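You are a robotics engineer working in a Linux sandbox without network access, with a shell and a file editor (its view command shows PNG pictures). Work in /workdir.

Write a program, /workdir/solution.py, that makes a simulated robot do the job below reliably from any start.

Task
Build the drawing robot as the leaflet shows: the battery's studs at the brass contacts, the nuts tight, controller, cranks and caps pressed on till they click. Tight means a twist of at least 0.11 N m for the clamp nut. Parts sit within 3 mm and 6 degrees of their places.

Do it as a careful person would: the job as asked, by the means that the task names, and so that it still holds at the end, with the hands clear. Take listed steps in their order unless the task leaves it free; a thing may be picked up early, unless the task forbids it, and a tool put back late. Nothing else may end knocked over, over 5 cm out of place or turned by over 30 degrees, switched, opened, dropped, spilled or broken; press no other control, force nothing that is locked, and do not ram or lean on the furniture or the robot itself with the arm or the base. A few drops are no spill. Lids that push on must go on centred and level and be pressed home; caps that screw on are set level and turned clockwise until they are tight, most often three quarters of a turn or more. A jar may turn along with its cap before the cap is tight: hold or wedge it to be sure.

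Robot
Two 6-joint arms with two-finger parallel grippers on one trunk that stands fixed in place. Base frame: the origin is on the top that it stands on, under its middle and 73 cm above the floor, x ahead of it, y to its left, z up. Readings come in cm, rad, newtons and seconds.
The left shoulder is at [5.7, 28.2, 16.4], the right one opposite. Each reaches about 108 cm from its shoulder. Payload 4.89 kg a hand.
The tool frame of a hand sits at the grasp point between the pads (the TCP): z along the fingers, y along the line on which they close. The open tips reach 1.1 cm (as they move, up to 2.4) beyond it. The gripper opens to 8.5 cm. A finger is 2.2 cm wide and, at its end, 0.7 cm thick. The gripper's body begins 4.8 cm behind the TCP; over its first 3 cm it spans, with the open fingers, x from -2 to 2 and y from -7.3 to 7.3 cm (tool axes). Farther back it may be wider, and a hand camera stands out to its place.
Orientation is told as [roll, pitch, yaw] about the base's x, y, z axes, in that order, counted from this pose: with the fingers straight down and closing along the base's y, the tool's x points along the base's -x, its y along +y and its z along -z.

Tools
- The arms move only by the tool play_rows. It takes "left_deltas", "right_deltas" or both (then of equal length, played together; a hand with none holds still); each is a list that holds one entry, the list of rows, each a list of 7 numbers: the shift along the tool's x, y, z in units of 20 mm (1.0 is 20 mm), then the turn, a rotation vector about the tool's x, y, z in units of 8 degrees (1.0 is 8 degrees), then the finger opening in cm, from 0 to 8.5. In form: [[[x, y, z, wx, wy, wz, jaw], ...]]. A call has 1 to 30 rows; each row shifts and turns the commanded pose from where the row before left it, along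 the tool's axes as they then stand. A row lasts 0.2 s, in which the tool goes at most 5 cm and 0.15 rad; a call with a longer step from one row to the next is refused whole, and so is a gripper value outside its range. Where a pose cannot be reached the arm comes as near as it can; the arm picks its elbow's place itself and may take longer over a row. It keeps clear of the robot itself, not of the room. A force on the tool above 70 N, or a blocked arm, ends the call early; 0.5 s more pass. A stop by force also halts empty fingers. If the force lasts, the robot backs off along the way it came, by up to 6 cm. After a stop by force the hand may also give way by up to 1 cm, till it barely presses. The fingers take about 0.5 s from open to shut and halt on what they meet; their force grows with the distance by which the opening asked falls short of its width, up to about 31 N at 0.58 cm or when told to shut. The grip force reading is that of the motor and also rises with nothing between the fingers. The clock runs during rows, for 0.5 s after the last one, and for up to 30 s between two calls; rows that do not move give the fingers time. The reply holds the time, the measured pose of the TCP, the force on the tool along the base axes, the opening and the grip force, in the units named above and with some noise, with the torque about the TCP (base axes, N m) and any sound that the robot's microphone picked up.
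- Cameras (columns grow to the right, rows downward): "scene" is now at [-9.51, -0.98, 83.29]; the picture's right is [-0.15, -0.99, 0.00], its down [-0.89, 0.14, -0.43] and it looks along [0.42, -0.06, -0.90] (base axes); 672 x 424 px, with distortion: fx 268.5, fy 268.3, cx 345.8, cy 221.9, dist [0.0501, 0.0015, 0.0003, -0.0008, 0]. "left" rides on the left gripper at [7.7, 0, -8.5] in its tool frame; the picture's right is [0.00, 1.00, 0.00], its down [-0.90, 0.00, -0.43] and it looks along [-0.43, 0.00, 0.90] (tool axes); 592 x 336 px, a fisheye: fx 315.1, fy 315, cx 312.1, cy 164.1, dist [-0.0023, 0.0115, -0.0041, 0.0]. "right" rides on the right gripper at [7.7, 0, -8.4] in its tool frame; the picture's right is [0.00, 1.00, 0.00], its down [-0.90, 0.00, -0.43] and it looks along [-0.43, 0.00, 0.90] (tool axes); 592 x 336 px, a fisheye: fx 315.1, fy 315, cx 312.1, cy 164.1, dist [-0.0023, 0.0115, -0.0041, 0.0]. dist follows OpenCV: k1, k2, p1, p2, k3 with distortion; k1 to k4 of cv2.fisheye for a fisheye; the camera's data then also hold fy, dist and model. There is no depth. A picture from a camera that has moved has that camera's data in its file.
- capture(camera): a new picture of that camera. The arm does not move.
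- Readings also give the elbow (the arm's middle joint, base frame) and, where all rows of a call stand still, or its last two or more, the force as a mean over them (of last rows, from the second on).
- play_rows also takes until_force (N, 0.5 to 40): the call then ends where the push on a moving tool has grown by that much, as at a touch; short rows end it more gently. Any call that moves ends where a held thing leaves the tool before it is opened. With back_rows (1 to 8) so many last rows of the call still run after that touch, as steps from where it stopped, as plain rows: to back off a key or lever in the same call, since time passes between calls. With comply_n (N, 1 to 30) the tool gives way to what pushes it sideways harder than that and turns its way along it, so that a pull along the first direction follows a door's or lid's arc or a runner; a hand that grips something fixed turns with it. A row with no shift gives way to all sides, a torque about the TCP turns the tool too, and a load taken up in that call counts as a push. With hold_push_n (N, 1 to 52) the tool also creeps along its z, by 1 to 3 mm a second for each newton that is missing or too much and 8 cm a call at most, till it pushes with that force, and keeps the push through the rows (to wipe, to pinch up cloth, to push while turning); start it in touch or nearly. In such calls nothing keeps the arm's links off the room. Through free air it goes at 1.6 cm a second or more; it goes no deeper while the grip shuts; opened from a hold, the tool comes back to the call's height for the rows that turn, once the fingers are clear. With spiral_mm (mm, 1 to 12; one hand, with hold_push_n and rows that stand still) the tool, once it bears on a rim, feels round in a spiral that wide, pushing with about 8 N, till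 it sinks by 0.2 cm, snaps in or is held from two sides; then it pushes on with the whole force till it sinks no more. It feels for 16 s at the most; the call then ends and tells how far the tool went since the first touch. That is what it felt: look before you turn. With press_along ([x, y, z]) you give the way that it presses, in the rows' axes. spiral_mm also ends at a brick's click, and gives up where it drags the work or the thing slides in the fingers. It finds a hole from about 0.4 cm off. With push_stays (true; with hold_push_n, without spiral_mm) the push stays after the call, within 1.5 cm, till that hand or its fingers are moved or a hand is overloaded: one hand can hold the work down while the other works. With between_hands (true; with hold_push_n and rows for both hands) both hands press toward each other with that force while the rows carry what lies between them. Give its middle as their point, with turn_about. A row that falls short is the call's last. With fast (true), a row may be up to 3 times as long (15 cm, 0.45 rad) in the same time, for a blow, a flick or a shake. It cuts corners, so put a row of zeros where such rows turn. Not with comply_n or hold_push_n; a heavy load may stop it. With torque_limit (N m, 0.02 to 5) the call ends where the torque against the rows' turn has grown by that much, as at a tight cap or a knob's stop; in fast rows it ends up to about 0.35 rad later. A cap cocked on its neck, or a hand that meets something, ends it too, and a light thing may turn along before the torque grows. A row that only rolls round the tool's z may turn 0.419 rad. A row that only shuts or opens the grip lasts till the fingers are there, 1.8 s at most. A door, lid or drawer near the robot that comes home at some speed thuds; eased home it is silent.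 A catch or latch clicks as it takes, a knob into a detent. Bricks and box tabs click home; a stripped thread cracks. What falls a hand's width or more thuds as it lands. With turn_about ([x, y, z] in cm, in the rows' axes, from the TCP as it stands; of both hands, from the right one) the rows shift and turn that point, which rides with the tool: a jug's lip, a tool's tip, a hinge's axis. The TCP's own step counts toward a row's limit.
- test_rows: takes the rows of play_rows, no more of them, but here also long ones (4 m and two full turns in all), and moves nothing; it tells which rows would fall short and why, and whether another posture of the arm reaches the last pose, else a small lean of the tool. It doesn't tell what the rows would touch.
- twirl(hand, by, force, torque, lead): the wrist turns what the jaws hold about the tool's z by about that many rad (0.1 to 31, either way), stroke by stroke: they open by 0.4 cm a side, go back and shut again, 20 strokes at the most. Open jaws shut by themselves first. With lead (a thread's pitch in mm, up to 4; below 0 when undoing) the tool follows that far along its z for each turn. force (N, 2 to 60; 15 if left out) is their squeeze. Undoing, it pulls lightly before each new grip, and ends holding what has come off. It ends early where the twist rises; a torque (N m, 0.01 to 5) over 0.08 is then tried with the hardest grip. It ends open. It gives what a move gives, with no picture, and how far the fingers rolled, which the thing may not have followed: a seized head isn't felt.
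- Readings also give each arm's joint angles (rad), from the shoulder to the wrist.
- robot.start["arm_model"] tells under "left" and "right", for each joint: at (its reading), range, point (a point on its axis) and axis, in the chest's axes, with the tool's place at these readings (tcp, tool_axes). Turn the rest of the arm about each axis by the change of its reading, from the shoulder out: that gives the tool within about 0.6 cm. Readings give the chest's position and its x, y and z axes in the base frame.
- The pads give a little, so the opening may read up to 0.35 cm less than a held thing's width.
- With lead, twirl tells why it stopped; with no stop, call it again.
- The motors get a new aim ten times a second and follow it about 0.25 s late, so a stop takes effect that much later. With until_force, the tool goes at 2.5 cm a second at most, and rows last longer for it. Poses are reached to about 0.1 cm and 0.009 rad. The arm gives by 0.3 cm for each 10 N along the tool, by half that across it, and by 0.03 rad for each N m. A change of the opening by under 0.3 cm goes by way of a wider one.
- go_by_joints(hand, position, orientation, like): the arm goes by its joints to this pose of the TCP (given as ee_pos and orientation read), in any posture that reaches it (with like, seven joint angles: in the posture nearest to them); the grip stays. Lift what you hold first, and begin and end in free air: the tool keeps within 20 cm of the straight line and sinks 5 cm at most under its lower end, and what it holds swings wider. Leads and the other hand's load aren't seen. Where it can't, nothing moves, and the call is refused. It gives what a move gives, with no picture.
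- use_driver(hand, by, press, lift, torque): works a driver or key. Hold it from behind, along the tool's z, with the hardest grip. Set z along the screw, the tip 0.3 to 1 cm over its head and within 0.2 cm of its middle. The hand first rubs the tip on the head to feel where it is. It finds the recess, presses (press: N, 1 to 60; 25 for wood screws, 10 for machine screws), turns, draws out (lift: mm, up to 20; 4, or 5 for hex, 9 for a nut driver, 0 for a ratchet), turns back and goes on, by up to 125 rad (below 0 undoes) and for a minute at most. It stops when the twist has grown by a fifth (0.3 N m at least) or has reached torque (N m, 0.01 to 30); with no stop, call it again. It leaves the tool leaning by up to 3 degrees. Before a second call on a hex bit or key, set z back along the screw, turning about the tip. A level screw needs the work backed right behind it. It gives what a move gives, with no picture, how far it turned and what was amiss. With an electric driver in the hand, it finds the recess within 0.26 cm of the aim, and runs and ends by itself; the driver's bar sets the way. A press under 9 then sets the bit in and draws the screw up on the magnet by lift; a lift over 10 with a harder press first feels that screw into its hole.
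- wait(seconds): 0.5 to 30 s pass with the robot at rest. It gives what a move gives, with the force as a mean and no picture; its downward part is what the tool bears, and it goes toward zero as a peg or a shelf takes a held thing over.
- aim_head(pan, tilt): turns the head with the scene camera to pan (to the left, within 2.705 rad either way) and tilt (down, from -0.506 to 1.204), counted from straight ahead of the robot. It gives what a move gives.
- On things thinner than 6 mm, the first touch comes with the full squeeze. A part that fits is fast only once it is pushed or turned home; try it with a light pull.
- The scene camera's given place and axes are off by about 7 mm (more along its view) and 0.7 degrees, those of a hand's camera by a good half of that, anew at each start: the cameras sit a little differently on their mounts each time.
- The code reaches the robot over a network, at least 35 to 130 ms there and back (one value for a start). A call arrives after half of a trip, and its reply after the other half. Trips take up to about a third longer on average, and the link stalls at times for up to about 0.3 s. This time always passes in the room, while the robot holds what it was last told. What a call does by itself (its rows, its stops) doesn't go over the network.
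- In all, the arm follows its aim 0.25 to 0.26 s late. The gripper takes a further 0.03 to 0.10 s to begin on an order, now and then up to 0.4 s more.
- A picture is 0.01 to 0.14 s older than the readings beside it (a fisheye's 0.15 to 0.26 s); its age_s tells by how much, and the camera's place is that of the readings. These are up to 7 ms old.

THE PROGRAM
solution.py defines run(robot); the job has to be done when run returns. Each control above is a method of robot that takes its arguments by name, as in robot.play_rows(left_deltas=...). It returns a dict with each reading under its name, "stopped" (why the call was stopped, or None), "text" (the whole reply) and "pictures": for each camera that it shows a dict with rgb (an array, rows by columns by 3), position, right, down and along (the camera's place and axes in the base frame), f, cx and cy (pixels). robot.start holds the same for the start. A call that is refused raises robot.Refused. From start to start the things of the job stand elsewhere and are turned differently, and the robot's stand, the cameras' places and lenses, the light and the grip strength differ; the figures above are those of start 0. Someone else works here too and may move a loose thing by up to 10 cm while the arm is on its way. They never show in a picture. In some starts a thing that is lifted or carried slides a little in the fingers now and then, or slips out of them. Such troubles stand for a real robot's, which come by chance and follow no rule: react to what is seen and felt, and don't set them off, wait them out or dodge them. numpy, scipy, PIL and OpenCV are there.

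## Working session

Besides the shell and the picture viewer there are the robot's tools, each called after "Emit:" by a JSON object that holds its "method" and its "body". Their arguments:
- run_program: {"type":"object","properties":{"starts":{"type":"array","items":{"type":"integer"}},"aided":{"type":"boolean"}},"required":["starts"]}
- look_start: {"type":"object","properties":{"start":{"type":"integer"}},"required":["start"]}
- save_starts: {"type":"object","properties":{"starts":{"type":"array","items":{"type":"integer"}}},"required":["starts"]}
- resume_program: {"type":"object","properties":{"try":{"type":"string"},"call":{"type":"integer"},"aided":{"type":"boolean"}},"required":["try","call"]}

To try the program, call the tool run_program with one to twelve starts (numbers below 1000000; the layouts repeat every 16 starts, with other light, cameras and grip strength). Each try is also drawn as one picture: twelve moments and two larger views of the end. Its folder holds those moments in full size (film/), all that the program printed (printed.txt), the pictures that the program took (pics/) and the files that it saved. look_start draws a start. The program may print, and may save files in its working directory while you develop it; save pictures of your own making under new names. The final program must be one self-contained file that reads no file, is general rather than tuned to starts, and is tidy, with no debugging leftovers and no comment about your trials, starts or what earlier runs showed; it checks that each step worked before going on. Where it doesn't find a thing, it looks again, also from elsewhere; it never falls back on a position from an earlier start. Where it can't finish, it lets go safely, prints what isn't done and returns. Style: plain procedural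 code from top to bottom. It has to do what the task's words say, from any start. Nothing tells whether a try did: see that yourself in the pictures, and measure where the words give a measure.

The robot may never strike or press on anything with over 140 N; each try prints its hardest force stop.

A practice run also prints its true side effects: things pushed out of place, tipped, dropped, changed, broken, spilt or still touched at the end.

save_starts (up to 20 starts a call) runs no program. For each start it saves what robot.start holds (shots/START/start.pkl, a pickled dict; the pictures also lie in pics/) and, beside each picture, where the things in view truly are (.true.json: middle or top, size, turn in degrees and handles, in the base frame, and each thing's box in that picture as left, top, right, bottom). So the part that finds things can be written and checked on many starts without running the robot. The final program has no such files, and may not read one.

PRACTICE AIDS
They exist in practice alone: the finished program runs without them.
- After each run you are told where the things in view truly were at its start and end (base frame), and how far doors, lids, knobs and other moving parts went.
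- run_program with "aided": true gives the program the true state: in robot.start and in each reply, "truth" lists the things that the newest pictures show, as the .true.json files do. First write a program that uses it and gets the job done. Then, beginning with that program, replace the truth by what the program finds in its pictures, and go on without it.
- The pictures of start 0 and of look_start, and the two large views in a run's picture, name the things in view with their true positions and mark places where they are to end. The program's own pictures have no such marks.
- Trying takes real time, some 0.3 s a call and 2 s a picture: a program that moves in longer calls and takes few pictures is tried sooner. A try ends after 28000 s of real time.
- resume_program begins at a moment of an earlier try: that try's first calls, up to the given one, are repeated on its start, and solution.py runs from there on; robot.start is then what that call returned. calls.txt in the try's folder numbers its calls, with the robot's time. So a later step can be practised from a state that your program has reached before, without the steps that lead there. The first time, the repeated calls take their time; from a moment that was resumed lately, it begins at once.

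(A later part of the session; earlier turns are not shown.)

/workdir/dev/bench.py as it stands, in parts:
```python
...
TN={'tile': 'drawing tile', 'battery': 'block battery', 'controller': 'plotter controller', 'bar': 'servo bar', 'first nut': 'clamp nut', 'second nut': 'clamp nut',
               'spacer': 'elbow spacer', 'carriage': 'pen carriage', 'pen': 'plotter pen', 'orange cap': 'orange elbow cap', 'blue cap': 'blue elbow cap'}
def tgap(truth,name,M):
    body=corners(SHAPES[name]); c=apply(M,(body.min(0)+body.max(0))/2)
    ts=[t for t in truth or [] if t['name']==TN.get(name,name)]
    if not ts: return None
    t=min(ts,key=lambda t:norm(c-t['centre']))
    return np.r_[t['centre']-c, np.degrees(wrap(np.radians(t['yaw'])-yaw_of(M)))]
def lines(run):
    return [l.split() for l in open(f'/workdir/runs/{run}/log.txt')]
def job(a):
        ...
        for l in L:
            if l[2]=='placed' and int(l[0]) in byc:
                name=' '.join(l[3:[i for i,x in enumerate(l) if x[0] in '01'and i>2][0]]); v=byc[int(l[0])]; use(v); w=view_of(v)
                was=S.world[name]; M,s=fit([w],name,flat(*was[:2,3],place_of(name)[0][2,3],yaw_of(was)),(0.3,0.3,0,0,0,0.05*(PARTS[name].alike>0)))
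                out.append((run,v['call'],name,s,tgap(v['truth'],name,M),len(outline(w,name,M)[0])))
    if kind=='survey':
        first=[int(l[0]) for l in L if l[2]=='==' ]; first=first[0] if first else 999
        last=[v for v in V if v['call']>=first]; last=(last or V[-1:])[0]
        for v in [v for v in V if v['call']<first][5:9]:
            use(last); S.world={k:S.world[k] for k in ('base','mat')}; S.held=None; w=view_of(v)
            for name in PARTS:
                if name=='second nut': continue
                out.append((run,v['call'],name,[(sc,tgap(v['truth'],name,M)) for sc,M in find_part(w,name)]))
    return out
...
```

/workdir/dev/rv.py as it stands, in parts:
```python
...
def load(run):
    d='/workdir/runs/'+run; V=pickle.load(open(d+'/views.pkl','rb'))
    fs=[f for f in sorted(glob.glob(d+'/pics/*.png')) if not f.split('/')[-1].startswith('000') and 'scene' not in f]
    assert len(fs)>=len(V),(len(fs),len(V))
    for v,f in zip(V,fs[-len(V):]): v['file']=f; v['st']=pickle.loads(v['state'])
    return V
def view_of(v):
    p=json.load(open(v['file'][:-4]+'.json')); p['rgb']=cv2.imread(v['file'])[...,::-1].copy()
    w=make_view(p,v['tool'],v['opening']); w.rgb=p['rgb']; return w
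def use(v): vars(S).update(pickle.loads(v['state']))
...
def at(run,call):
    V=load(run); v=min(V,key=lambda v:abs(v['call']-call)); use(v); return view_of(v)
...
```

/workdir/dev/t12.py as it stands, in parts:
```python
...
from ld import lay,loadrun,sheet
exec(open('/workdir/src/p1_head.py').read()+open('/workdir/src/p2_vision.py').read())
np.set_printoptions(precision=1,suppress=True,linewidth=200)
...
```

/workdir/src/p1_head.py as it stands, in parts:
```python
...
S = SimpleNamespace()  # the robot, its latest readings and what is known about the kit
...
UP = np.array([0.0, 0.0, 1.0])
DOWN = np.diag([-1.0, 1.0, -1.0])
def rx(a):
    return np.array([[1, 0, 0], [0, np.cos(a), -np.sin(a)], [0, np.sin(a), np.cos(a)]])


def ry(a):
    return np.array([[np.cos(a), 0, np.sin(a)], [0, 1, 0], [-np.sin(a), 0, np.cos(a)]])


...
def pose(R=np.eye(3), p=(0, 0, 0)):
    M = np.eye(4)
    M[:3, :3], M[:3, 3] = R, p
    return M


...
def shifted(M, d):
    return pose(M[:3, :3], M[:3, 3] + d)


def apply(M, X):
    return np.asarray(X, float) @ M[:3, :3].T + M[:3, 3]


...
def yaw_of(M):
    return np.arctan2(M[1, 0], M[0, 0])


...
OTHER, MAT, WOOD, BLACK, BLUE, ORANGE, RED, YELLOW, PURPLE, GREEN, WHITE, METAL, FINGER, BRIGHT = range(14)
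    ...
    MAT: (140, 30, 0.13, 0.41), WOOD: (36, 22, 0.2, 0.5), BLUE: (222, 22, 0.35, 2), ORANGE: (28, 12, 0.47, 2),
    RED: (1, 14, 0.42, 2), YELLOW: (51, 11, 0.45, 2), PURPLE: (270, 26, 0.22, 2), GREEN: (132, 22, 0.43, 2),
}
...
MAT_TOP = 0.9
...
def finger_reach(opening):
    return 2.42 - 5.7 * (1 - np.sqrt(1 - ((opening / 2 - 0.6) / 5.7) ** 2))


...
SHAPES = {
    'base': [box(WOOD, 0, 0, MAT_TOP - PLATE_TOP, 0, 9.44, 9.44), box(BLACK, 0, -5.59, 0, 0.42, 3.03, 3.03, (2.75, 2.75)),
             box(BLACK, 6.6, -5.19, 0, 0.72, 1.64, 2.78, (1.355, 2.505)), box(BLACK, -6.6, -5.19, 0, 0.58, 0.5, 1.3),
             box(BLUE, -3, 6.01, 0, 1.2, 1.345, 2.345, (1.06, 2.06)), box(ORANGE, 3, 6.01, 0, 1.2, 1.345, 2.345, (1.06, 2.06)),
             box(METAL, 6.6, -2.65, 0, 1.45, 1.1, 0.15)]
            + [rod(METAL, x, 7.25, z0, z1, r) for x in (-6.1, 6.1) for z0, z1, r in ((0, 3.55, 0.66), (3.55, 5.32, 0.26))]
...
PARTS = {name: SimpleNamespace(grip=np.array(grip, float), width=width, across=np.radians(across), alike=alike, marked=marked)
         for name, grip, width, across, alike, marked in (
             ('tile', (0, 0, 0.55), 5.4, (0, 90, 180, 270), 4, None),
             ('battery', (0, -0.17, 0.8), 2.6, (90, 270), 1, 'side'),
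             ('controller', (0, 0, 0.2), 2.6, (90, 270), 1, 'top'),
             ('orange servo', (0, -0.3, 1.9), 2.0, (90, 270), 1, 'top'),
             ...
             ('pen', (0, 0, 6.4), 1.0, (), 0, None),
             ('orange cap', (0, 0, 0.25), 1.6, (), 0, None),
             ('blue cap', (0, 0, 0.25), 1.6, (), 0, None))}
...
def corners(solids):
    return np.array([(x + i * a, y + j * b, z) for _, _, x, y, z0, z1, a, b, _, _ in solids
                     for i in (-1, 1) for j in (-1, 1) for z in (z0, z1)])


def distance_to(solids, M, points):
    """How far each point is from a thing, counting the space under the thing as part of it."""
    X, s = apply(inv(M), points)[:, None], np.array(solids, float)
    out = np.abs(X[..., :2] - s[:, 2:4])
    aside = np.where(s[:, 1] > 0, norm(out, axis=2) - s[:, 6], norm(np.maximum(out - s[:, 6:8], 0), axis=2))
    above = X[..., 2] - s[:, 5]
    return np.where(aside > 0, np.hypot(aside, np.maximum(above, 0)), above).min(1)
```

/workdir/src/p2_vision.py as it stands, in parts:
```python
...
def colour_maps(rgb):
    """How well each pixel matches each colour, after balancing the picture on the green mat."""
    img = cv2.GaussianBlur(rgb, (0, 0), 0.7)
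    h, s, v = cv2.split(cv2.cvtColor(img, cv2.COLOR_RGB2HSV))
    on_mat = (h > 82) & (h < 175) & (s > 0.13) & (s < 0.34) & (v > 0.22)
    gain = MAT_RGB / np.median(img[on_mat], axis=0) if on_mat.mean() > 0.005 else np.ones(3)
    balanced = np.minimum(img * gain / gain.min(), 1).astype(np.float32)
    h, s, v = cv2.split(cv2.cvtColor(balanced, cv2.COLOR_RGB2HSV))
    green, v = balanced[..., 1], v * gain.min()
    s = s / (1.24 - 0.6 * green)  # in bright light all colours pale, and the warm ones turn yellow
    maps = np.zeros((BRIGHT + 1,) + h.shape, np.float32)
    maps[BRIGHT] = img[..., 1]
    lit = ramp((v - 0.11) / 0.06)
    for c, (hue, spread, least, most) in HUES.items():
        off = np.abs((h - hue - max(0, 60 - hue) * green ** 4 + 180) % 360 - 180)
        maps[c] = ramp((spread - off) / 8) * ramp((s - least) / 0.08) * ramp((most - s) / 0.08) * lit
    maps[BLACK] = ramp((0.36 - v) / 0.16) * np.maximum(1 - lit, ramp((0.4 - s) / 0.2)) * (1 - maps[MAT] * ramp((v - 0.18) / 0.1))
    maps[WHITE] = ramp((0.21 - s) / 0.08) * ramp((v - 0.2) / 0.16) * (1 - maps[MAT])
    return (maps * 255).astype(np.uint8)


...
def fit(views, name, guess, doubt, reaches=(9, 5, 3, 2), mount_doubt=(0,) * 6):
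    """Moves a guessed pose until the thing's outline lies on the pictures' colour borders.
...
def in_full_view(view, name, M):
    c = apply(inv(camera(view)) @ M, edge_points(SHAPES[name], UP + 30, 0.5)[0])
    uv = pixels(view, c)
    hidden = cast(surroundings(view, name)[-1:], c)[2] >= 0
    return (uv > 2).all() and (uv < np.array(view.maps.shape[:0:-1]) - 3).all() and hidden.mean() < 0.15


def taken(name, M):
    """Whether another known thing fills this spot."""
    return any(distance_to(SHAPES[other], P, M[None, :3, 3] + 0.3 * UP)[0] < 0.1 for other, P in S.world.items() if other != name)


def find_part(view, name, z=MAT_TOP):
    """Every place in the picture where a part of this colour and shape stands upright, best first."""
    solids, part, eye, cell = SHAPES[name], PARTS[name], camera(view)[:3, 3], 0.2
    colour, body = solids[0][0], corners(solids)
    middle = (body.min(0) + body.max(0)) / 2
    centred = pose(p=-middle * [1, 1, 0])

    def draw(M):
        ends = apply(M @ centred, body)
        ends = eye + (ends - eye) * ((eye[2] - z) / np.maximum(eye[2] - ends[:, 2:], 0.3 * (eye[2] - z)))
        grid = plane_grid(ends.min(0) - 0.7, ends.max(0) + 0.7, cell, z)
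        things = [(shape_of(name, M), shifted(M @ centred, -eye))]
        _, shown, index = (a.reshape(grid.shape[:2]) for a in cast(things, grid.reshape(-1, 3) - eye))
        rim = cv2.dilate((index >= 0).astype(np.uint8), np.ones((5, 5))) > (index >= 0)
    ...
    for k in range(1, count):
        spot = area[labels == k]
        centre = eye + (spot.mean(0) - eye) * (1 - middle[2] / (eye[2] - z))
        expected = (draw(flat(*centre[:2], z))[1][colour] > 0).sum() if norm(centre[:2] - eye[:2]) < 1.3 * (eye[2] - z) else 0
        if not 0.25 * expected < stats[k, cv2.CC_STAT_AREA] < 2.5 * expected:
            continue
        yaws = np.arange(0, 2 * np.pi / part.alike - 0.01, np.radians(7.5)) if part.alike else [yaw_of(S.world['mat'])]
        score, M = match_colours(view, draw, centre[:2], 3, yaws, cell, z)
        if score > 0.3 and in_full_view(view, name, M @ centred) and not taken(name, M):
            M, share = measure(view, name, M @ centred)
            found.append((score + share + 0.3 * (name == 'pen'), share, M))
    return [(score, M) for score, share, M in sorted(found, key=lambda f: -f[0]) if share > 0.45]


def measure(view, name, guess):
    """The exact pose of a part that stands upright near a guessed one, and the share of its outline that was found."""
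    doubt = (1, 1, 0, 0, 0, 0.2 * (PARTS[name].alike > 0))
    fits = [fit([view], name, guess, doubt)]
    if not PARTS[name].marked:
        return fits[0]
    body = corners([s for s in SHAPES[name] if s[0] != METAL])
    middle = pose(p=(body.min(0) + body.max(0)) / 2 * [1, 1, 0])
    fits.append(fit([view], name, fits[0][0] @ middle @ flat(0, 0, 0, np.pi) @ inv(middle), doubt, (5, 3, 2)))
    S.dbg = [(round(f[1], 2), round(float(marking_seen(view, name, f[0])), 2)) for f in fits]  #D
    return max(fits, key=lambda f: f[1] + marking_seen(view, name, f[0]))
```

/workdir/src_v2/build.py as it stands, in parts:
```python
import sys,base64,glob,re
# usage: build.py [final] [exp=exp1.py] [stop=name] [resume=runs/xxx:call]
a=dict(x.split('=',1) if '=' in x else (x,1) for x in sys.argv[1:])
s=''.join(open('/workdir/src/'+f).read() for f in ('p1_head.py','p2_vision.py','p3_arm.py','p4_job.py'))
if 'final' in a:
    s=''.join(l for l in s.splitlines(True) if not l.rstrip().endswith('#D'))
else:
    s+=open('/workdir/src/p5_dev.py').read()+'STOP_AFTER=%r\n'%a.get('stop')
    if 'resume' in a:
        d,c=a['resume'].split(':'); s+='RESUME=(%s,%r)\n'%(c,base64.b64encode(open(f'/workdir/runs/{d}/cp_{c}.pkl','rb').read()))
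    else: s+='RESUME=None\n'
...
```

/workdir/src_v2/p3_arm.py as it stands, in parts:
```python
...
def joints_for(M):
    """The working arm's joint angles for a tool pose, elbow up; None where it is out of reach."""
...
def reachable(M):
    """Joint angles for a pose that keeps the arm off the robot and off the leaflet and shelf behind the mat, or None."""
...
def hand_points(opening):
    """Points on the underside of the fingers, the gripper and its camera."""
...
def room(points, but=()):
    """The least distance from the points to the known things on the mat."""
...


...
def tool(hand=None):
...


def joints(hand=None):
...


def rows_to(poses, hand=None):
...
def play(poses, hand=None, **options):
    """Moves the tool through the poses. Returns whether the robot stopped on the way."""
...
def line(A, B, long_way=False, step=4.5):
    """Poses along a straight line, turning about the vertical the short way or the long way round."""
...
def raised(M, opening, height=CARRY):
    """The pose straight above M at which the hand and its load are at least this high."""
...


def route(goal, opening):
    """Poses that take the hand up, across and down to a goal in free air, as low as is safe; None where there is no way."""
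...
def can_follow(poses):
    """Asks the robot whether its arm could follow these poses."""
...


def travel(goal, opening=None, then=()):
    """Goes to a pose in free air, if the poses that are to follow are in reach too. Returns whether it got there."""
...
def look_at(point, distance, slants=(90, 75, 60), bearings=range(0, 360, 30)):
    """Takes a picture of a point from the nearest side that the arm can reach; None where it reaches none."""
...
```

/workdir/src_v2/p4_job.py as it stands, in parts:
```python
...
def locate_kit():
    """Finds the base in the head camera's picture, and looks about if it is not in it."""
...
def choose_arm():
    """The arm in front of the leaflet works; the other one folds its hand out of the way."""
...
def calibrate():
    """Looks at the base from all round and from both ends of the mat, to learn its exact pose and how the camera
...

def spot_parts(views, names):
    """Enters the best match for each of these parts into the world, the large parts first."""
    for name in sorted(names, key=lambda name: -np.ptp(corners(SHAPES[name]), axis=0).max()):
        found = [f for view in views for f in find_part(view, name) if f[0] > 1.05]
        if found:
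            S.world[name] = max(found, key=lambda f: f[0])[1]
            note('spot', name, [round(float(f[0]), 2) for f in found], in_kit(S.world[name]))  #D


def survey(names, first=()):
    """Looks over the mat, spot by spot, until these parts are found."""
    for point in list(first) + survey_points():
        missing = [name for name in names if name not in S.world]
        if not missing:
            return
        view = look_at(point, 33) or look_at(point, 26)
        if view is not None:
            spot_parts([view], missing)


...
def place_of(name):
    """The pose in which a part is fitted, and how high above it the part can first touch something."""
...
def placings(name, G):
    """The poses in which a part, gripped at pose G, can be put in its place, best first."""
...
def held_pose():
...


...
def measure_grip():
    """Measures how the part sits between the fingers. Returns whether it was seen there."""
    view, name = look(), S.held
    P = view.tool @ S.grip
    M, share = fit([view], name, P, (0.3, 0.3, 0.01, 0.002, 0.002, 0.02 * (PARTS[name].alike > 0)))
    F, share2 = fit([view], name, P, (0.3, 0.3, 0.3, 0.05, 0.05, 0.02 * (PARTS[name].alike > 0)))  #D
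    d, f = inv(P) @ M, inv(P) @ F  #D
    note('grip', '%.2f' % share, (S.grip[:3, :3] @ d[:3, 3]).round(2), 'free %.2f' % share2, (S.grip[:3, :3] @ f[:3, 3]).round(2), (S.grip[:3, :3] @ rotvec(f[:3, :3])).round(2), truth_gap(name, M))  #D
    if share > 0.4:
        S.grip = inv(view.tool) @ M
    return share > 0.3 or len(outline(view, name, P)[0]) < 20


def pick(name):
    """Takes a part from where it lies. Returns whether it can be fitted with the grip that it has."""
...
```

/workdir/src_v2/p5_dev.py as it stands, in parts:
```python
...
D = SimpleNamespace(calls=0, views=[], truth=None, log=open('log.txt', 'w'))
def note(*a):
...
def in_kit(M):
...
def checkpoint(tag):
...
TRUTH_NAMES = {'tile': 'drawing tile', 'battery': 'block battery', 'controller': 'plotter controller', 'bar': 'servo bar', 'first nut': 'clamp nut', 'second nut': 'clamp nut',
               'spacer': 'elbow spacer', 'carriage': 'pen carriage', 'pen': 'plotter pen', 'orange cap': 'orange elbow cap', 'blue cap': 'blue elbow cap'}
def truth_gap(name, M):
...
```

View /workdir/dev/o.png

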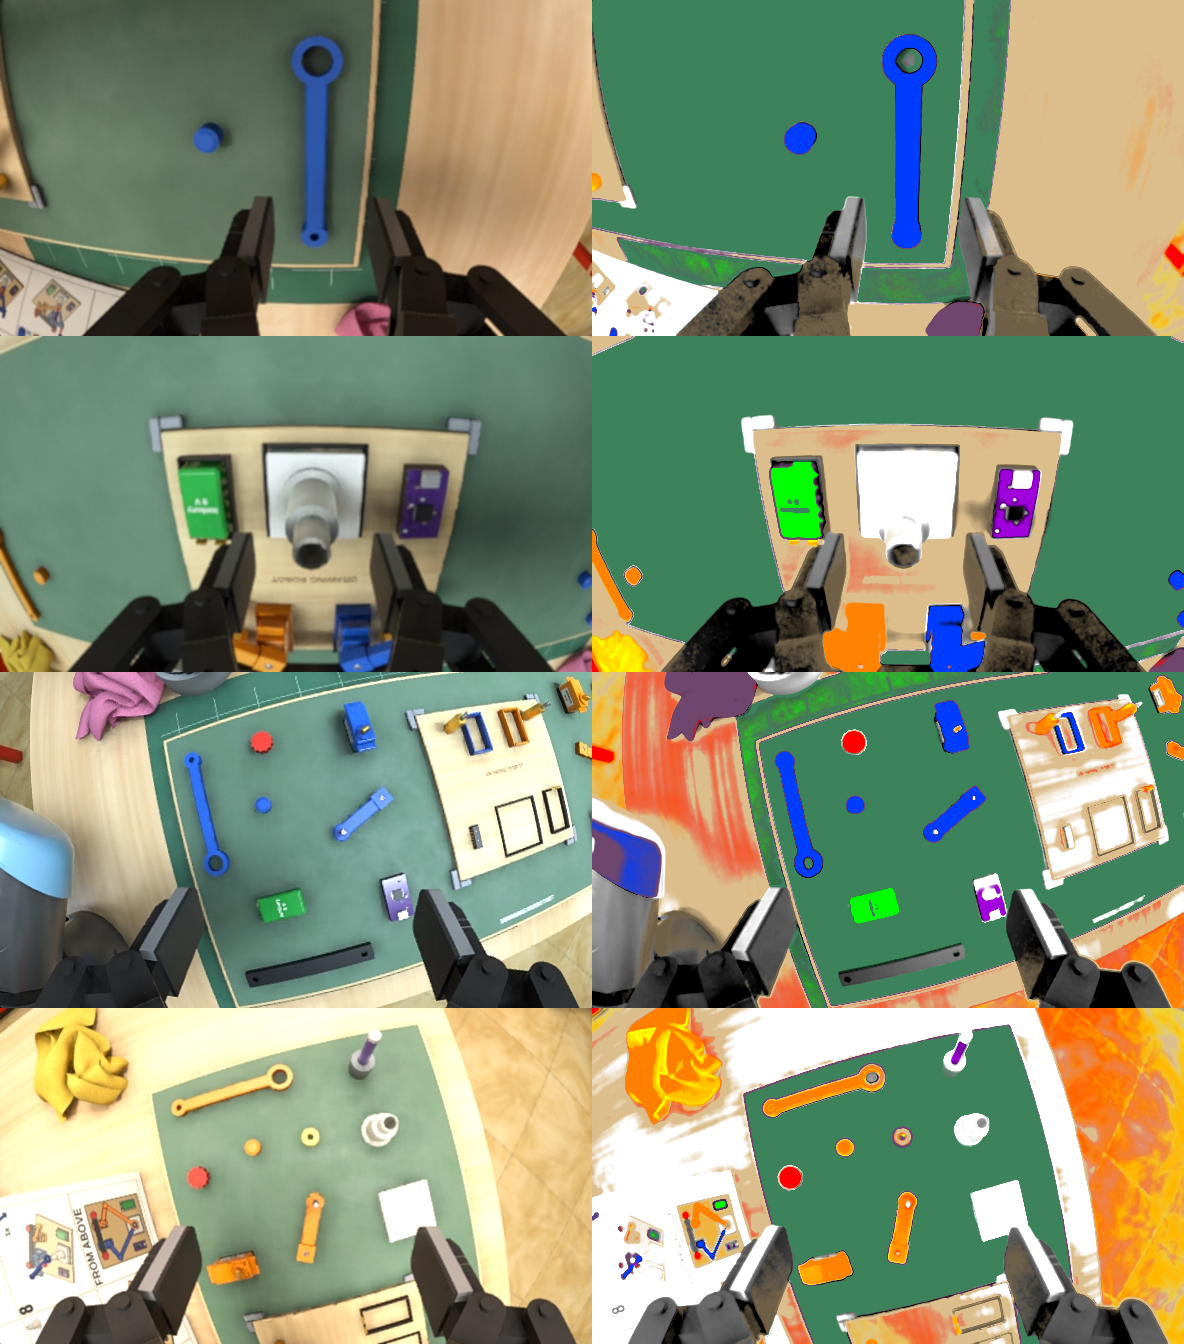

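```bash
cd /workdir; python3 - <<'EOF'
p='/workdir/src/p2_vision.py'; s=open(p).read()
s=s.replace("h - hue - max(0, 60 - hue) * green ** 4 + 180","h - hue - (c in (WOOD, ORANGE, YELLOW)) * (62 - hue) * green ** 4 + 180")
open(p,'w').write(s)
p='/workdir/src/p1_head.py'; s=open(p).read()
s=s.replace("YELLOW: (51, 11, 0.45, 2)","YELLOW: (54, 14, 0.42, 2)")
open(p,'w').write(s)
p='/workdir/dev/bench.py'; s=open(p).read()
s=s.replace("if v['call']<first][5:9]","if v['call']<first][5:14]")
open(p,'w').write(s)
EOF
cd dev; python3 bench.py survey | cut -c1-190; python3 bench.py placed | cut -c1-170
```

```text
1920 166s
tile          med 1.78 low [('1', 0.0), ('33', 1.61), ('17', 1.64)] false [(1.02, 'start9', 40), (0.96, 'start12', 28)]
battery       med 1.66 low [('13', 0.0), ('1', 1.47), ('5', 1.47)] false [(1.03, 'start12', 22)]
controller    med 1.54 low [('13', 0.0), ('8', 1.04), ('5', 1.19)] false [(1.04, 'start4', 31), (1.03, 'start3', 31)]
orange servo  med 1.86 low [('1', 0.0), ('0', 1.78), ('13', 1.81)] false [(1.43, 'start0', 19), (1.41, 'start8', 19)]
blue servo    med 1.72 low [('13', 0.0), ('15', 1.69), ('5', 1.7)] false [(1.47, 'start9', 40), (1.4, 'start0', 22)]
bar           med 1.87 low [('13', 0.0), ('14', 0.0), ('33', 0.0)] false []
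first nut     med 1.85 low [('13', 1.68), ('1', 1.7), ('15', 1.71)] false []
orange crank  med 1.76 low [('1', 0.0), ('33', 1.74), ('0', 1.75)] false [(1.51, 'start12', 28), (1.51, 'start11', 33)]
blue crank    med 1.69 low [('13', 0.0), ('10', 1.59), ('15', 1.6)] false [(1.51, 'start5', 25), (1.51, 'start11', 25)]
spacer        med 1.68 low [('1', 0.0), ('33', 1.56), ('13', 1.58)] false [(1.59, 'start11', 33), (1.44, 'start12', 37)]
carriage      med 1.85 low [('1', 0.0), ('33', 1.78), ('17', 1.79)] false [(1.21, 'start8', 25), (1.21, 'start8', 22)]
blue link     med 1.38 low [('2', 0.0), ('4', 0.0), ('13', 0.0)] false [(0.89, 'start11', 30), (0.84, 'start14', 29)]
orange link   med 1.65 low [('1', 0.0), ('5', 1.49), ('17', 1.57)] false [(0.91, 'start0', 40), (0.9, 'start11', 42)]
pen           med 1.88 low [('1', 0.0), ('11', 1.74), ('13', 1.74)] false []
orange cap    med 1.87 low [('1', 0.0), ('13', 1.72), ('15', 1.74)] false []
blue cap      med 1.62 low [('13', 0.0), ('33', 1.57), ('5', 1.57)] false [(1.08, 'start14', 44)]
322 18s
tile          n 18 med 0.98 low [('8', 59, 0.68), ('2', 58, 0.9), ('14', 79, 0.9)] err [-0.01  0.02  0.03] [0.18 0.17 0.  ]
battery       n 16 med 0.96 low [('9', 76, 0.86), ('1', 58, 0.88), ('10', 76, 0.9)] err [ 0.02 -0.04  0.12] [0.12 0.13 0.  ]
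controller    n 16 med 0.97 low [('1', 77, 0.9), ('5', 99, 0.92), ('2', 97, 0.93)] err [ 0.02 -0.01 -0.03] [0.08 0.11 0.  ]
orange servo  n 17 med 0.93 low [('0', 122, 0.69), ('9', 109, 0.72), ('33', 114, 0.76)] err [-0.03 -0.01  0.02] [0.17 0.12 0.  ]
blue servo    n 16 med 0.95 low [('4', 130, 0.53), ('10', 131, 0.6), ('1', 110, 0.67)] err [-0.04  0.    0.02] [0.14 0.13 0.  ]
bar           n 16 med 0.95 low [('10', 160, 0.91), ('5', 155, 0.93), ('2', 153, 0.93)] err [-0.03  0.    0.11] [0.08 0.1  0.  ]
first nut     n 16 med 0.78 low [('3', 171, 0.69), ('0', 182, 0.71), ('17', 159, 0.72)] err [-0.04 -0.05  0.02] [0.1  0.11 0.  ]
second nut    n 17 med 0.75 low [('9', 199, 0.61), ('5', 195, 0.63), ('17', 179, 0.67)] err [-0.07 -0.07  0.02] [0.1  0.13 0.  ]
orange crank  n 16 med 0.96 low [('15', 192, 0.89), ('13', 197, 0.92), ('1', 185, 0.93)] err [-0.24  0.    0.07] [0.15 0.17 0.  ]
blue crank    n 16 med 0.98 low [('10', 243, 0.91), ('2', 229, 0.94), ('7', 231, 0.95)] err [-0.02  0.17  0.07] [0.21 0.15 0.  ]
spacer        n 16 med 0.97 low [('12', 316, 0.89), ('13', 245, 0.9), ('15', 279, 0.92)] err [-0.01  0.    0.02] [0.11 0.08 0.  ]
carriage      n 45 med 0.93 low [('12', 337, 0.28), ('12', 340, 0.57), ('5', 312, 0.74)] err [-0.   -0.02  0.04] [0.12 0.08 0.  ]
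blue link     n 42 med 0.96 low [('0', 324, 0.88), ('13', 347, 0.88), ('12', 389, 0.89)] err [-0.01 -0.02  0.02] [0.1  0.09 0.  ]
orange link   n 12 med 0.93 low [('2', 335, 0.9), ('15', 352, 0.9), ('1', 293, 0.9)] err [0.05 0.06 0.03] [0.08 0.07 0.  ]
pen           n 17 med 0.80 low [('9', 376, 0.71), ('3', 366, 0.71), ('8', 392, 0.72)] err [0.01 0.08 0.02] [0.15 0.11 0.  ]
orange cap    n 12 med 1.00 low [('17', 345, 0.59), ('8', 416, 0.82), ('4', 391, 0.87)]
blue cap      n 14 med 0.94 low [('3', 501, 0.0), ('9', 412, 0.0), ('9', 415, 0.0)] err [0.02 0.03 0.16] [0.1  0.11 0.  ]
```

```bash
cd /workdir; grep -n -B4 -A3 "LOST" runs/016_start13/log.txt | grep -v TEST| cut -c1-220; grep -n -B4 -A3 "LOST" runs/016_start14/log.txt | cut -c1-220; head -5 runs/016_start14/calls.txt; sed -n '47,56p' runs/016_start14/calls.txt | cut -c1-250; grep -l "left the tool" runs/*/log.txt; grep -h "grip 0" runs/01[56]*/log.txt | wc -l; grep -h closed runs/016_start1[34]/log.txt | head -3
```

```text
220-361 759s measured 0.635 [-17.04  14.25  -0.88 -90.2 ] T[0.1 0.  0. ] y-45 t0
221-364 765s closed 1.17 24.0 [0.1, 0.1, 0.2]
222-365 765s grip 0.50 [-0.03 -0.06 -0.  ] free 0.52 [-0.03 -0.07 -0.  ] [ 0.01 -0.   -0.  ] T[ 0.  0. -0.] y-45 t0
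223-367 765s    TEXT play_rows stopped in row 9 (right hand): the held thing left the tool; the commanded pose is now the measured one
224:367 768s !!!! LOST orange link 0.0 [ -2.24   6.97  17.73 -90.2 ]
225-367 768s == CHECKPOINT orange link over
226-370 770s spot orange link [1.51] [-13.87  12.65  -0.88 -90.28]
227-372 773s grasp orange link True lean 0 dir 90
27-50 53s measured 0.97 [ 17.49 -10.07  -0.88  -0.09] T[-0.  0.  0.] y45 t0
28-53 59s closed 5.4 35.0 [0.3, -0.4, 2.5]
29-54 59s grip 1.00 [-0.01  0.01  0.  ] free 1.00 [ 0.01  0.   -0.02] [0.   0.01 0.  ] T[0.1 0.  0. ] y45 t0
30-56 59s    TEXT play_rows stopped in row 8 (right hand): the held thing left the tool; the commanded pose is now the measured one
31:56 62s !!!! LOST tile 0.02 [ 1.62 -6.    6.18 -0.03]
32-56 62s == CHECKPOINT tile over
33-59 64s spot tile [1.62] [ 2.56 -9.94 -0.88 -0.85]
34-61 67s grasp tile True lean 7 dir -91
1 3.1 s play_rows
2 3.2 s test_rows
3 8.8 s play_rows
4 8.9 s capture
5 9.3 s test_rows
47 49.6 s capture
48 50.0 s test_rows
49 52.8 s play_rows
50 52.9 s capture
51 56.8 s play_rows
52 57.6 s play_rows
53 59.1 s play_rows
54 59.2 s capture
55 59.4 s test_rows
56 61.6 s play_rows
runs/016_start13/log.txt
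runs/016_start14/log.txt
512
28 44s closed 5.36 23.5 [-0.2, -0.8, 0.3]
45 71s closed 2.61 23.6 [0.5, 0.8, 2.1]
65 100s closed 2.6 24.0 [0.2, 0.3, 0.6]
```

```bash
cd /workdir/dev; cat > t44.py <<'EOF'
from rv import *
# in-hand slides: true centre in the tool frame for successive held views
from bench import TN
for run in sorted(os.path.basename(d) for d in glob.glob('/workdir/runs/01[56]_*')):
    V=load(run); prev=None
    for v in V:
        n=v['st']['held']
        if not n: prev=None; continue
        ts=[t for t in v['truth'] or [] if t['name']==TN.get(n,n)]
        if not ts: continue
        t=min(ts,key=lambda t:norm(v['tool'][:3,3]-t['centre'])); c=apply(inv(v['tool']),t['centre'])
        if prev is not None and prev[0]==n and norm(c-prev[1])>0.27: print(run,n,prev[2],v['call'],(c-prev[1]).round(2),'tilt',t['tilt'])
        prev=(n,c,v['call'])
EOF
python3 t44.py; cat > t45.py <<'EOF'
from rv import *
w=at('016_start6',64); P=w.tool@S.grip
S.reply={S.hand+'_ee_pos':w.tool[:3,3],S.hand+'_orientation':Rotation.from_matrix(w.tool[:3,:3]@DOWN).as_euler('xyz'),S.hand+'_joint angles':np.insert(joints_for(w.tool),2,0),S.hand+'_opening':2.6}
M,_=fit([w],'battery',P,(0.3, 0.3, 0.01, 0.002, 0.002, 0.02))
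for G in (S.grip, inv(w.tool)@M):
    goal=place_of('battery')[0]; print(joints_for(goal@inv(G)), room(apply(goal@inv(G),hand_points(2.8)),['battery']), [reachable(shifted(goal@inv(G),UP*z)) is not None for z in (0,8.45)], len(list(placings('battery',G))))
    print(route(raised(shifted(goal@inv(G),UP*2.65),2.6),2.6) is not None, joints())
EOF
python3 t45.py
```

```text
016_start11 battery 90 94 [-0.07 -0.01  0.34] tilt 1
016_start6 battery 64 67 [-30.92  -1.46   1.63] tilt 0
[ 0.504  0.339  1.998  2.277  1.368 -1.859] 0.008457534556915114 [True, True] 0
True [ 0.327 -0.502  2.73   2.04   1.667  2.675]
[ 0.503  0.341  1.996  2.279  1.368 -1.85 ] 0.00780997372300174 [True, True] 0
True [ 0.327 -0.502  2.73   2.04   1.667  2.675]
```

```bash
cd /workdir/dev; cat > t46.py <<'EOF'
from rv import *
from bench import TN,tgap,lines
want=sys.argv[1:]
for run in sorted(os.path.basename(d) for d in glob.glob('/workdir/runs/01[56]_*')):
    V=load(run); L=lines(run); prev=None
    for v in V:
        n=v['st']['held']
        if n in want and prev!=n:
            use(v); w=view_of(v); P=w.tool@S.grip
            M,s=fit([w],n,P,(0.08,0.08,0.25,0.002,0.002,0)); d=S.grip[:3,:3]@(inv(P)@M)[:3,3]
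            c=[l for l in L if l[2]=='closed' and int(l[0])==v['call']-1][0]; g=[l for l in L if l[2]=='grasp' and int(l[0])<v['call']][-1]
            tip=apply(w.tool,(0,0,finger_reach(v['opening'])))[2]-MAT_TOP
            print(run[4:].ljust(8),n,' '.join(c[3:]),'lean',g[-3],'tip %.2f'%tip,'fit',d.round(2),'%.2f'%s,'true',(lambda g: None if g is None else (w.tool[:3,:3].T@g[:3]).round(2))(tgap(v['truth'],n,P)))
        prev=n
EOF
python3 t46.py spacer | tr -s ' '; python3 t46.py 'first nut' 'blue cap' | tr -s ' ' | sort -k2,3 -s | awk 'NR%2'
```

```text
start0 spacer 1.68 30.9 [-0.6, -0.8, -0.6] lean 0 tip 0.23 fit [-0.06 0.03 -0.31] 0.96 true [-0.15 -0.04 -0.2 ]
start1 spacer 1.71 37.9 [-0.4, 0.2, 0.0] lean 0 tip 0.23 fit [-0.04 -0.02 -0.06] 1.00 true [-0.04 -0.01 -0.1 ]
start2 spacer 1.74 26.0 [-0.2, -0.2, 0.6] lean 0 tip 0.19 fit [-0.04 -0.06 -0.13] 0.96 true [-0.08 0.01 -0.2 ]
start3 spacer 1.85 39.6 [-0.4, 0.6, 0.1] lean 0 tip 0.12 fit [-0.04 -0.09 -0.11] 0.93 true [-0.01 0.01 -0.2 ]
start4 spacer 1.74 34.7 [0.5, -0.1, -0.4] lean 0 tip 0.26 fit [-0.04 0.01 -0.11] 0.96 true [ 0.03 -0. -0.1 ]
start7 spacer 1.82 21.8 [-0.8, 0.6, 0.9] lean 0 tip 0.22 fit [-0.04 0.02 -0.01] 1.00 true [ 0.03 -0.02 -0. ]
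start10 spacer 1.74 30.4 [0.2, -0.8, 0.8] lean 0 tip 0.24 fit [-0.03 -0.01 -0.01] 1.00 true [-0.08 -0. 0. ]
start11 spacer 1.8 36.9 [-0.3, 0.1, -0.4] lean 0 tip 0.11 fit [-0.04 -0. -0.07] 1.00 true [ 0.07 -0.05 -0.1 ]
start12 spacer 1.81 22.5 [0.3, -0.8, 0.8] lean 0 tip 0.17 fit [-0.04 0.01 -0.1 ] 1.00 true [ 0.1 0. -0.2]
start13 spacer 1.83 23.3 [-0.5, -0.4, 1.2] lean 0 tip 0.17 fit [-0.04 -0.06 -0.06] 1.00 true [-0.05 0.01 -0.1 ]
start15 spacer 1.67 37.8 [0.6, -0.6, -0.1] lean 0 tip 0.09 fit [-0.07 -0.08 -0.35] 0.96 true [ 0.05 0.01 -0.4 ]
start15 spacer 1.64 37.4 [-0.5, 0.5, 1.3] lean 0 tip 0.20 fit [ 0. -0.08 -0.11] 1.00 true [ 0.15 -0.01 -0.2 ]
start17 spacer 1.7 40.1 [-0.5, 0.3, -0.1] lean 0 tip 0.32 fit [-0.03 0.07 -0.05] 1.00 true [-0.09 -0.01 -0.1 ]
start33 spacer 1.8 36.3 [-0.1, 0.8, -0.7] lean 0 tip 0.21 fit [-0.03 0.05 -0.04] 0.97 true [ 0.1 0.01 -0.1 ]
start5 spacer 1.68 32.0 [-0.5, 0.2, 1.0] lean 0 tip 0.13 fit [-0.09 -0.03 -0.52] 1.00 true [-0.05 0. -0.5 ]
start5 spacer 1.67 31.9 [0.9, 0.2, 0.4] lean 0 tip 0.09 fit [-0.04 -0.02 -0.2 ] 0.96 true [ 0.01 -0.03 -0.2 ]
start8 spacer 1.72 21.7 [-0.4, -0.4, -0.7] lean 0 tip 0.17 fit [-0.02 -0. -0.15] 1.00 true [ 0.07 0.01 -0.2 ]
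start9 spacer 1.81 23.8 [0.2, 0.4, 0.4] lean 0 tip 0.22 fit [-0.03 0.02 -0.01] 1.00 true [ 0.06 0.01 -0.1 ]
start1 blue cap 1.61 37.4 [-0.5, -0.2, -0.1] lean 0 tip 0.27 fit [-0.03 0.07 -0.21] 0.85 true [-0. 0.01 -0.25]
start2 blue cap 1.57 26.0 [0.4, -0.2, 0.3] lean 7 tip 0.48 fit [-0.02 -0.01 -0.04] 0.96 true [ 0.05 -0.04 -0.15]
start3 blue cap 1.6 39.1 [0.0, -0.3, 0.6] lean 0 tip 0.30 fit [-0.02 -0.04 -0.09] 1.00 true [ 0. -0.03 -0.14]
start3 blue cap 1.58 39.6 [0.0, 0.1, 0.0] lean 0 tip 0.35 fit [-0.03 -0.03 -0.15] 0.96 true [-0.01 -0. -0.25]
start4 blue cap 1.6 34.4 [0.1, -0.1, 0.2] lean 0 tip 0.20 fit [-0.03 0.01 -0.1 ] 1.00 true [ 0.01 -0.01 -0.14]
start4 blue cap 1.6 35.0 [-0.2, 0.5, 0.0] lean 0 tip 0.26 fit [-0.02 0.03 -0.11] 1.00 true [-0.03 -0.01 -0.14]
start7 blue cap 1.6 21.5 [0.3, -1.0, -0.2] lean 0 tip 0.36 fit [-0.03 0.01 -0.15] 0.64 true [-0. 0.01 -0.25]
start13 blue cap 1.58 23.5 [0.8, -0.6, 1.2] lean 0 tip 0.17 fit [-0.02 -0.03 -0.11] 0.50 true [-0.11 0.03 -0.14]
start17 blue cap 1.58 40.3 [0.1, -0.6, 0.5] lean 0 tip 0.16 fit [-0.04 -0.03 -0.18] 1.00 true [-0.09 -0.04 -0.14]
start8 blue cap 1.61 22.2 [0.0, -0.2, 0.5] lean 7 tip 0.38 fit [-0.04 -0.04 -0.07] 0.85 true [ 0.03 -0.03 -0.25]
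start0 first nut 2.17 30.7 [0.3, -0.8, -0.8] lean 0 tip 0.31 fit [-0.03 -0.03 -0.07] 0.51 true [-0.06 -0.04 -0.01]
start2 first nut 2.18 25.5 [0.2, 0.0, -0.2] lean 0 tip 0.39 fit [-0.02 -0.06 0.01] 0.46 true [ 0.07 -0. -0.02]
start4 first nut 2.22 34.9 [-0.3, 0.0, 0.2] lean 0 tip 0.35 fit [-0.02 -0.01 -0.12] 0.45 true [-0.04 -0.03 -0.11]
start10 first nut 2.23 30.8 [0.0, 0.3, 0.3] lean 0 tip 0.35 fit [-0.04 0.02 -0.13] 0.51 true [ 0.05 0.03 -0.12]
start12 first nut 2.19 22.7 [-0.7, -0.1, -0.2] lean 0 tip 0.39 fit [-0.02 0.01 -0.08] 0.50 true [ 0.14 0.06 -0.12]
start15 first nut 2.2 37.5 [0.0, -0.4, 0.8] lean 0 tip 0.22 fit [0. 0. 0.02] 1.00 true [ 0.28 0.01 -0.22]
start33 first nut 2.16 36.7 [0.1, 0.2, -0.1] lean 0 tip 0.37 fit [-0.04 0.09 -0.06] 0.57 true [ 0.04 -0. -0.11]
start8 first nut 2.14 21.9 [-0.9, 0.3, 1.1] lean 0 tip 0.33 fit [-0.02 -0.03 -0.02] 0.49 true [ 0.04 0.03 -0.12]
```

```bash
cd /workdir; grep -h "TEXT twirl" runs/01[56]*/log.txt | sed 's/^[0-9]* [0-9]*s *//; s/[0-9]\+\.[0-9]\+/N/g; s/[0-9]\+/N/g' | sort | uniq -c | sort -rn | cut -c1-330; grep -h "TEXT twirl" runs/016_start5/log.txt | head -2 | cut -c1-330; grep -h "turned" runs/01[56]*/log.txt | awk '{printf "%s ", $4}'; echo; grep -h " twirl off" runs/016*/log.txt | awk 'NR%2==0' | tr -s ' ' | cut -c1-120 | head -8; grep -h "TEXT play_rows" runs/01[56]*/log.txt | sed 's/^[0-9]* [0-9]*s *//; s/-\?[0-9]\+\.[0-9]\+/N/g; s/[0-9]\+/N/g; s/left/right/g' | sort | uniq -c | sort -rn | cut -c1-260
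```

```text
     52 TEXT twirl fingers rolled: N | strokes: N
     32 TEXT twirl fingers rolled: N | strokes: N | stopped: the twist at the wrist rose to the torque asked for
170 222s    TEXT twirl fingers rolled: 21.468 | strokes: 8
171 291s    TEXT twirl fingers rolled: 16.65 | strokes: 8 | stopped: the twist at the wrist rose to the torque asked for
right right right 38.572 37.909 right right 38.101 37.891 left left left left left right right right 38.101 37.717 right right right right right right right right right right right right right right right right right right right right right right right right right right right 38.293 37.892 right right right 38.101 38.101 right right right right right right right right right right right right right right right right right right right right right right right right right 37.892 37.909 37.892 37.892 37.892 38.118 37.892 38.118 37.892 36.862 38.136 37.892 38.101 37.891 37.892 38.118 38.118 38.136 37.892 39.113 37.892 37.892 
176 349s twirl off [-0.2 0.02 0.02] F [0.0, -0.3, -0.4] T [-0.01, 0.0, 0.01] jaw 3.42
198 458s twirl off [-0.07 -0.09 0.22] F [0.2, -0.1, 0.3] T [0.0, 0.01, 0.04] jaw 3.4
200 545s twirl off [-0.03 0.14 0.15] F [-0.3, 1.0, 0.0] T [-0.01, 0.0, -0.01] jaw 3.4
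204 390s twirl off [-0.09 0.02 0.03] F [-0.2, -1.1, 0.2] T [0.02, -0.02, -0.03] jaw 3.4
224 503s twirl off [-0.04 -0.18 0.29] F [0.7, 0.0, 0.0] T [0.01, 0.01, 0.02] jaw 3.44
197 294s twirl off [-0.12 0.06 0.08] F [0.1, 0.0, 0.1] T [0.0, 0.0, -0.04] jaw 3.43
199 382s twirl off [ 0.02 0.08 -0.31] F [-0.1, -0.6, -0.9] T [-0.01, -0.02, 0.02] jaw 3.39
228 572s twirl off [ 0.06 0.02 -0.06] F [0.7, -0.8, 0.0] T [-0.01, -0.02, 0.0] jaw 3.41
     85 TEXT play_rows the right tool went since the first touch: [N, N, N] | stopped in row N (right hand): it sank and bears again, or is held from two sides; the commanded pose is now the measured one
     69 TEXT play_rows heard: snap
     10 TEXT play_rows the right tool went since the first touch: [N, N, N]
      3 TEXT play_rows the right tool went since the first touch: [N, N, N] | heard: snap | stopped in row N (right hand): it sank and bears again, or is held from two sides; the commanded pose is now the measured one
      2 TEXT play_rows stopped in row N (right hand): the held thing right the tool; the commanded pose is now the measured one
```

```bash
cd /workdir; for r in 016_start5 016_start8; do grep -A14 "first nut over" runs/$r/log.txt | grep -v TEST| tr -s ' ' | cut -c1-170; done; cat runs/016_start8/printed.txt; ls start0 start0/pics shots | head -40
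```

```text
164 213s == CHECKPOINT first nut over
165 213s grip 0.61 [ 0.04 -0.07 0. ] free 0.72 [-0.14 -0.05 0.24] [0. 0.01 0. ] T[-0.1 -0. 0. ] y60 t0
168 216s touch off [0.11 0.09 0.66] F [-1.3, 0.2, 0.3] T [0.04, 0.04, 0.02] jaw 2.19
169 216s TEXT play_rows the right tool went since the first touch: [0.19, -0.14, -0.14] | stopped in row 2 (right hand): it sank and bears again, or is held from two side
169 222s felt off [ 0.06 -0.14 0.5 ] F [0.2, -0.4, 0.1] T [-0.03, -0.05, -0.03] jaw 2.19
170 222s TEXT twirl fingers rolled: 21.468 | strokes: 8
170 291s twirl off [-0.19 0.03 0.1 ] F [0.4, -0.1, 1.0] T [-0.01, 0.0, -0.01] jaw 3.4
171 291s TEXT twirl fingers rolled: 16.65 | strokes: 8 | stopped: the twist at the wrist rose to the torque asked for
171 364s twirl off [ 0.13 -0.08 -0.19] F [0.8, 0.2, -0.9] T [0.02, 0.0, -0.01] jaw 3.4
171 364s turned 38.118
175 367s placed first nut 0.69 [-6.08 7.27 4.62 46.18] goal [-6.1 7.25 4.62 0. ] T[-0. -0.1 0. ] y31 t0
175 367s == CHECKPOINT second nut
177 369s grasp second nut True lean 0 dir -120
178 369s measured 0.765 [-26.49 10.5 -0.88 -0. ] T[ 0. -0.1 0. ] y45 t0
181 374s closed 2.23 31.4 [0.6, -0.4, -0.4]
156 242s == CHECKPOINT first nut over
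157 242s grip 0.62 [-0.15 -0.04 0. ] free 0.80 [-0.21 -0.03 0.11] [ 0.01 0. -0. ] T[-0.2 -0.1 0.1] y60 t0
160 246s touch off [ 0.01 -0. 0.59] F [-0.6, -0.7, 0.8] T [0.0, 0.0, -0.01] jaw 2.14
161 246s TEXT play_rows the right tool went since the first touch: [0.11, -0.05, -0.15] | stopped in row 2 (right hand): it sank and bears again, or is held from two side
161 252s felt off [ 0.12 -0.19 0.44] F [0.6, 0.1, 0.6] T [0.07, -0.01, -0.02] jaw 2.2
162 252s TEXT twirl fingers rolled: 18.326 | strokes: 7
162 311s twirl off [-0.08 -0.03 0.12] F [-0.1, -0.5, 0.4] T [-0.01, 0.03, 0.01] jaw 3.45
163 311s TEXT twirl fingers rolled: 18.85 | strokes: 7
163 378s twirl off [-0.02 -0.03 -0.03] F [0.2, 0.8, -0.2] T [0.0, 0.01, 0.0] jaw 3.45
164 378s TEXT twirl fingers rolled: 0.716 | strokes: 2 | stopped: the twist at the wrist rose to the torque asked for
164 399s twirl off [ 0.08 -0.08 -0.01] F [1.2, 0.4, -0.2] T [-0.02, 0.03, 0.0] jaw 3.45
164 399s turned 37.892
168 402s placed first nut 0.77 [-6.04 7.24 4.62 43.83] goal [-6.1 7.25 4.62 -0. ] T[-0. -0.1 0. ] y29 t0
168 402s == CHECKPOINT second nut
170 405s grasp second nut True lean 0 dir 165
shots:
0
1
10
100
1001
101
11
12
13
14
15
16
17
18
19
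2
257
3
33
4
49
5
5003
6
7
77777
8
9

start0:
pics

start0/pics:
000_left.json
000_left.png
000_right.json
000_right.png
000_scene.json
000_scene.png
```

```bash
cd /workdir/src; python3 - <<'EOF'
p='p4_job.py'; s=open(p).read()
a=s.index("def spot_parts"); b=s.index("def survey(")
s=s[:a]+'''def spot_parts(views, names):
    """Enters these parts into the world, the best matches first, so that no two claim the same spot."""
    found = [(score, name, M) for name in names for view in views for score, M in find_part(view, name)]
    for score, name, M in sorted(found, key=lambda f: -f[0]):
        if score > 1.25 and name not in S.world and not taken(name, M):
            S.world[name] = M
            note('spot', name, score, in_kit(M), truth_gap(name, M))  #D


'''+s[b:]
s=s.replace("""    M, share = fit([view], name, P, (0.3, 0.3, 0.01, 0.002, 0.002, 0.02 * (PARTS[name].alike > 0)))
""","""    M, share = fit([view], name, P, (0.1, 0.1, 0.2, 0.002, 0.002, 0.02 * (PARTS[name].alike > 0)))
""")
open(p,'w').write(s)
p='p2_vision.py'; s=open(p).read()
s=s.replace('''    return any(distance_to(SHAPES[other], P, M[None, :3, 3] + 0.3 * UP)[0] < 0.1 for other, P in S.world.items() if other != name)''',
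'''    inside = apply(M, [(0, 0, 0.3), middle_of(name)])
    return any(distance_to(SHAPES[other], P, inside).min() < 0.1 for other, P in S.world.items() if other != name)''')
s=s.replace('''    middle = (body.min(0) + body.max(0)) / 2
    centred''','''    middle = middle_of(name)
    centred''')
s=s.replace("if score > 0.3 and in_full_view(view, name, M @ centred) and not taken(name, M):","if score > 0.3 and in_full_view(view, name, M @ centred) and not taken(name, M @ centred):")
s=s.replace('''    body = corners([s for s in SHAPES[name] if s[0] != METAL])
    middle = pose(p=(body.min(0) + body.max(0)) / 2 * [1, 1, 0])
''','''    middle = pose(p=middle_of(name) * [1, 1, 0])
''')
open(p,'w').write(s)
p='p1_head.py'; s=open(p).read()
s=s.replace('''def distance_to(''','''def middle_of(name):
    body = corners([solid for solid in SHAPES[name] if solid[0] != METAL])
    return (body.min(0) + body.max(0)) / 2


def distance_to(''')
s=s.replace("(0, -0.17, 0.8), 2.6","(0, -0.17, 0.9), 2.6").replace("cap', (0, 0, 0.25)","cap', (0, 0, 0.33)")
open(p,'w').write(s)
EOF
cat > exp3.py <<'EOF'
def main_experiment():
    rng = np.random.default_rng(int(abs(S.reply['pictures']['scene']['position'][0]) * 1000))
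    locate_kit(); choose_arm(); spot_parts(calibrate(), PARTS); survey(PARTS)
    checkpoint('go')
    tilted = rng.random() < 0.5
    for name in PARTS:
        try:
            pick(name)
            here = tool(); base = S.world['base']
            target = apply(base, (rng.uniform(-7, 7), rng.uniform(-7, 7), 0))
            t = rng.uniform(0.0, 0.4) if tilted else rng.uniform(0.2, 1.0)
            goal = shifted(here, (target - here[:3, 3]) * [t, t, 0])
            A = raised(here, 8.5)
            if tilted:
                for _ in range(20):
                    G = raised(goal @ pose(ry(rng.choice([-1, 1]) * rng.uniform(0.5, 1.0)) @ rx(rng.uniform(-0.6, 0.6))), 8.5)
                    if reachable(G) is not None and travel(G): break
                else: play(line(here, A))
                S.jaw = 8.5; play([tool()] * 2)
            else:
                poses = line(here, A, step=2.5) + line(A, raised(goal, 8.5), step=2.5)
                if not can_follow(poses): poses = line(here, A, step=2.5)
                d = poses[-1][:3, 3] - poses[-2][:3, 3]
                rows = rows_to(poses + [shifted(poses[-1], d * k) for k in (1, 2)])[-30:]
                for r in rows[-2:]: r[6] = min(8.5, PARTS[name].width + 3)
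                S.reply = S.robot.play_rows(**{f'{S.hand}_deltas': [rows]})
            spot = apply(held_pose(), middle_of(name)) * [1, 1, 0] + 2 * UP
            S.held, S.jaw = None, 8.5
            look_at(spot, 30)
            ts = [t for t in D.truth if t['name'] == TRUTH_NAMES.get(name, name)]
            if ts:
                t = min(ts, key=lambda t: norm(spot - t['centre'])); spot = np.array(t['centre'])
                note('DROP', name, 'tilted' if tilted else 'natural', apply(inv(base), spot).round(1), 'tilt', t['tilt'])
            else: note('DROP', name, 'no truth')
            b0 = np.degrees(yaw_of(tool())) + 45
            for b in (0, 120, 240):
                v = look_at(spot, 19, (60,), b0 + b + np.array([0, 20, -20, 40, -40]))
                if v: note('VIEW', name)
        except (RuntimeError, S.robot.Refused) as e:
            note('skip', name, e); S.held = None
    note('END')
EOF
python3 build.py exp=exp3.py
```

```text
1366 lines
```

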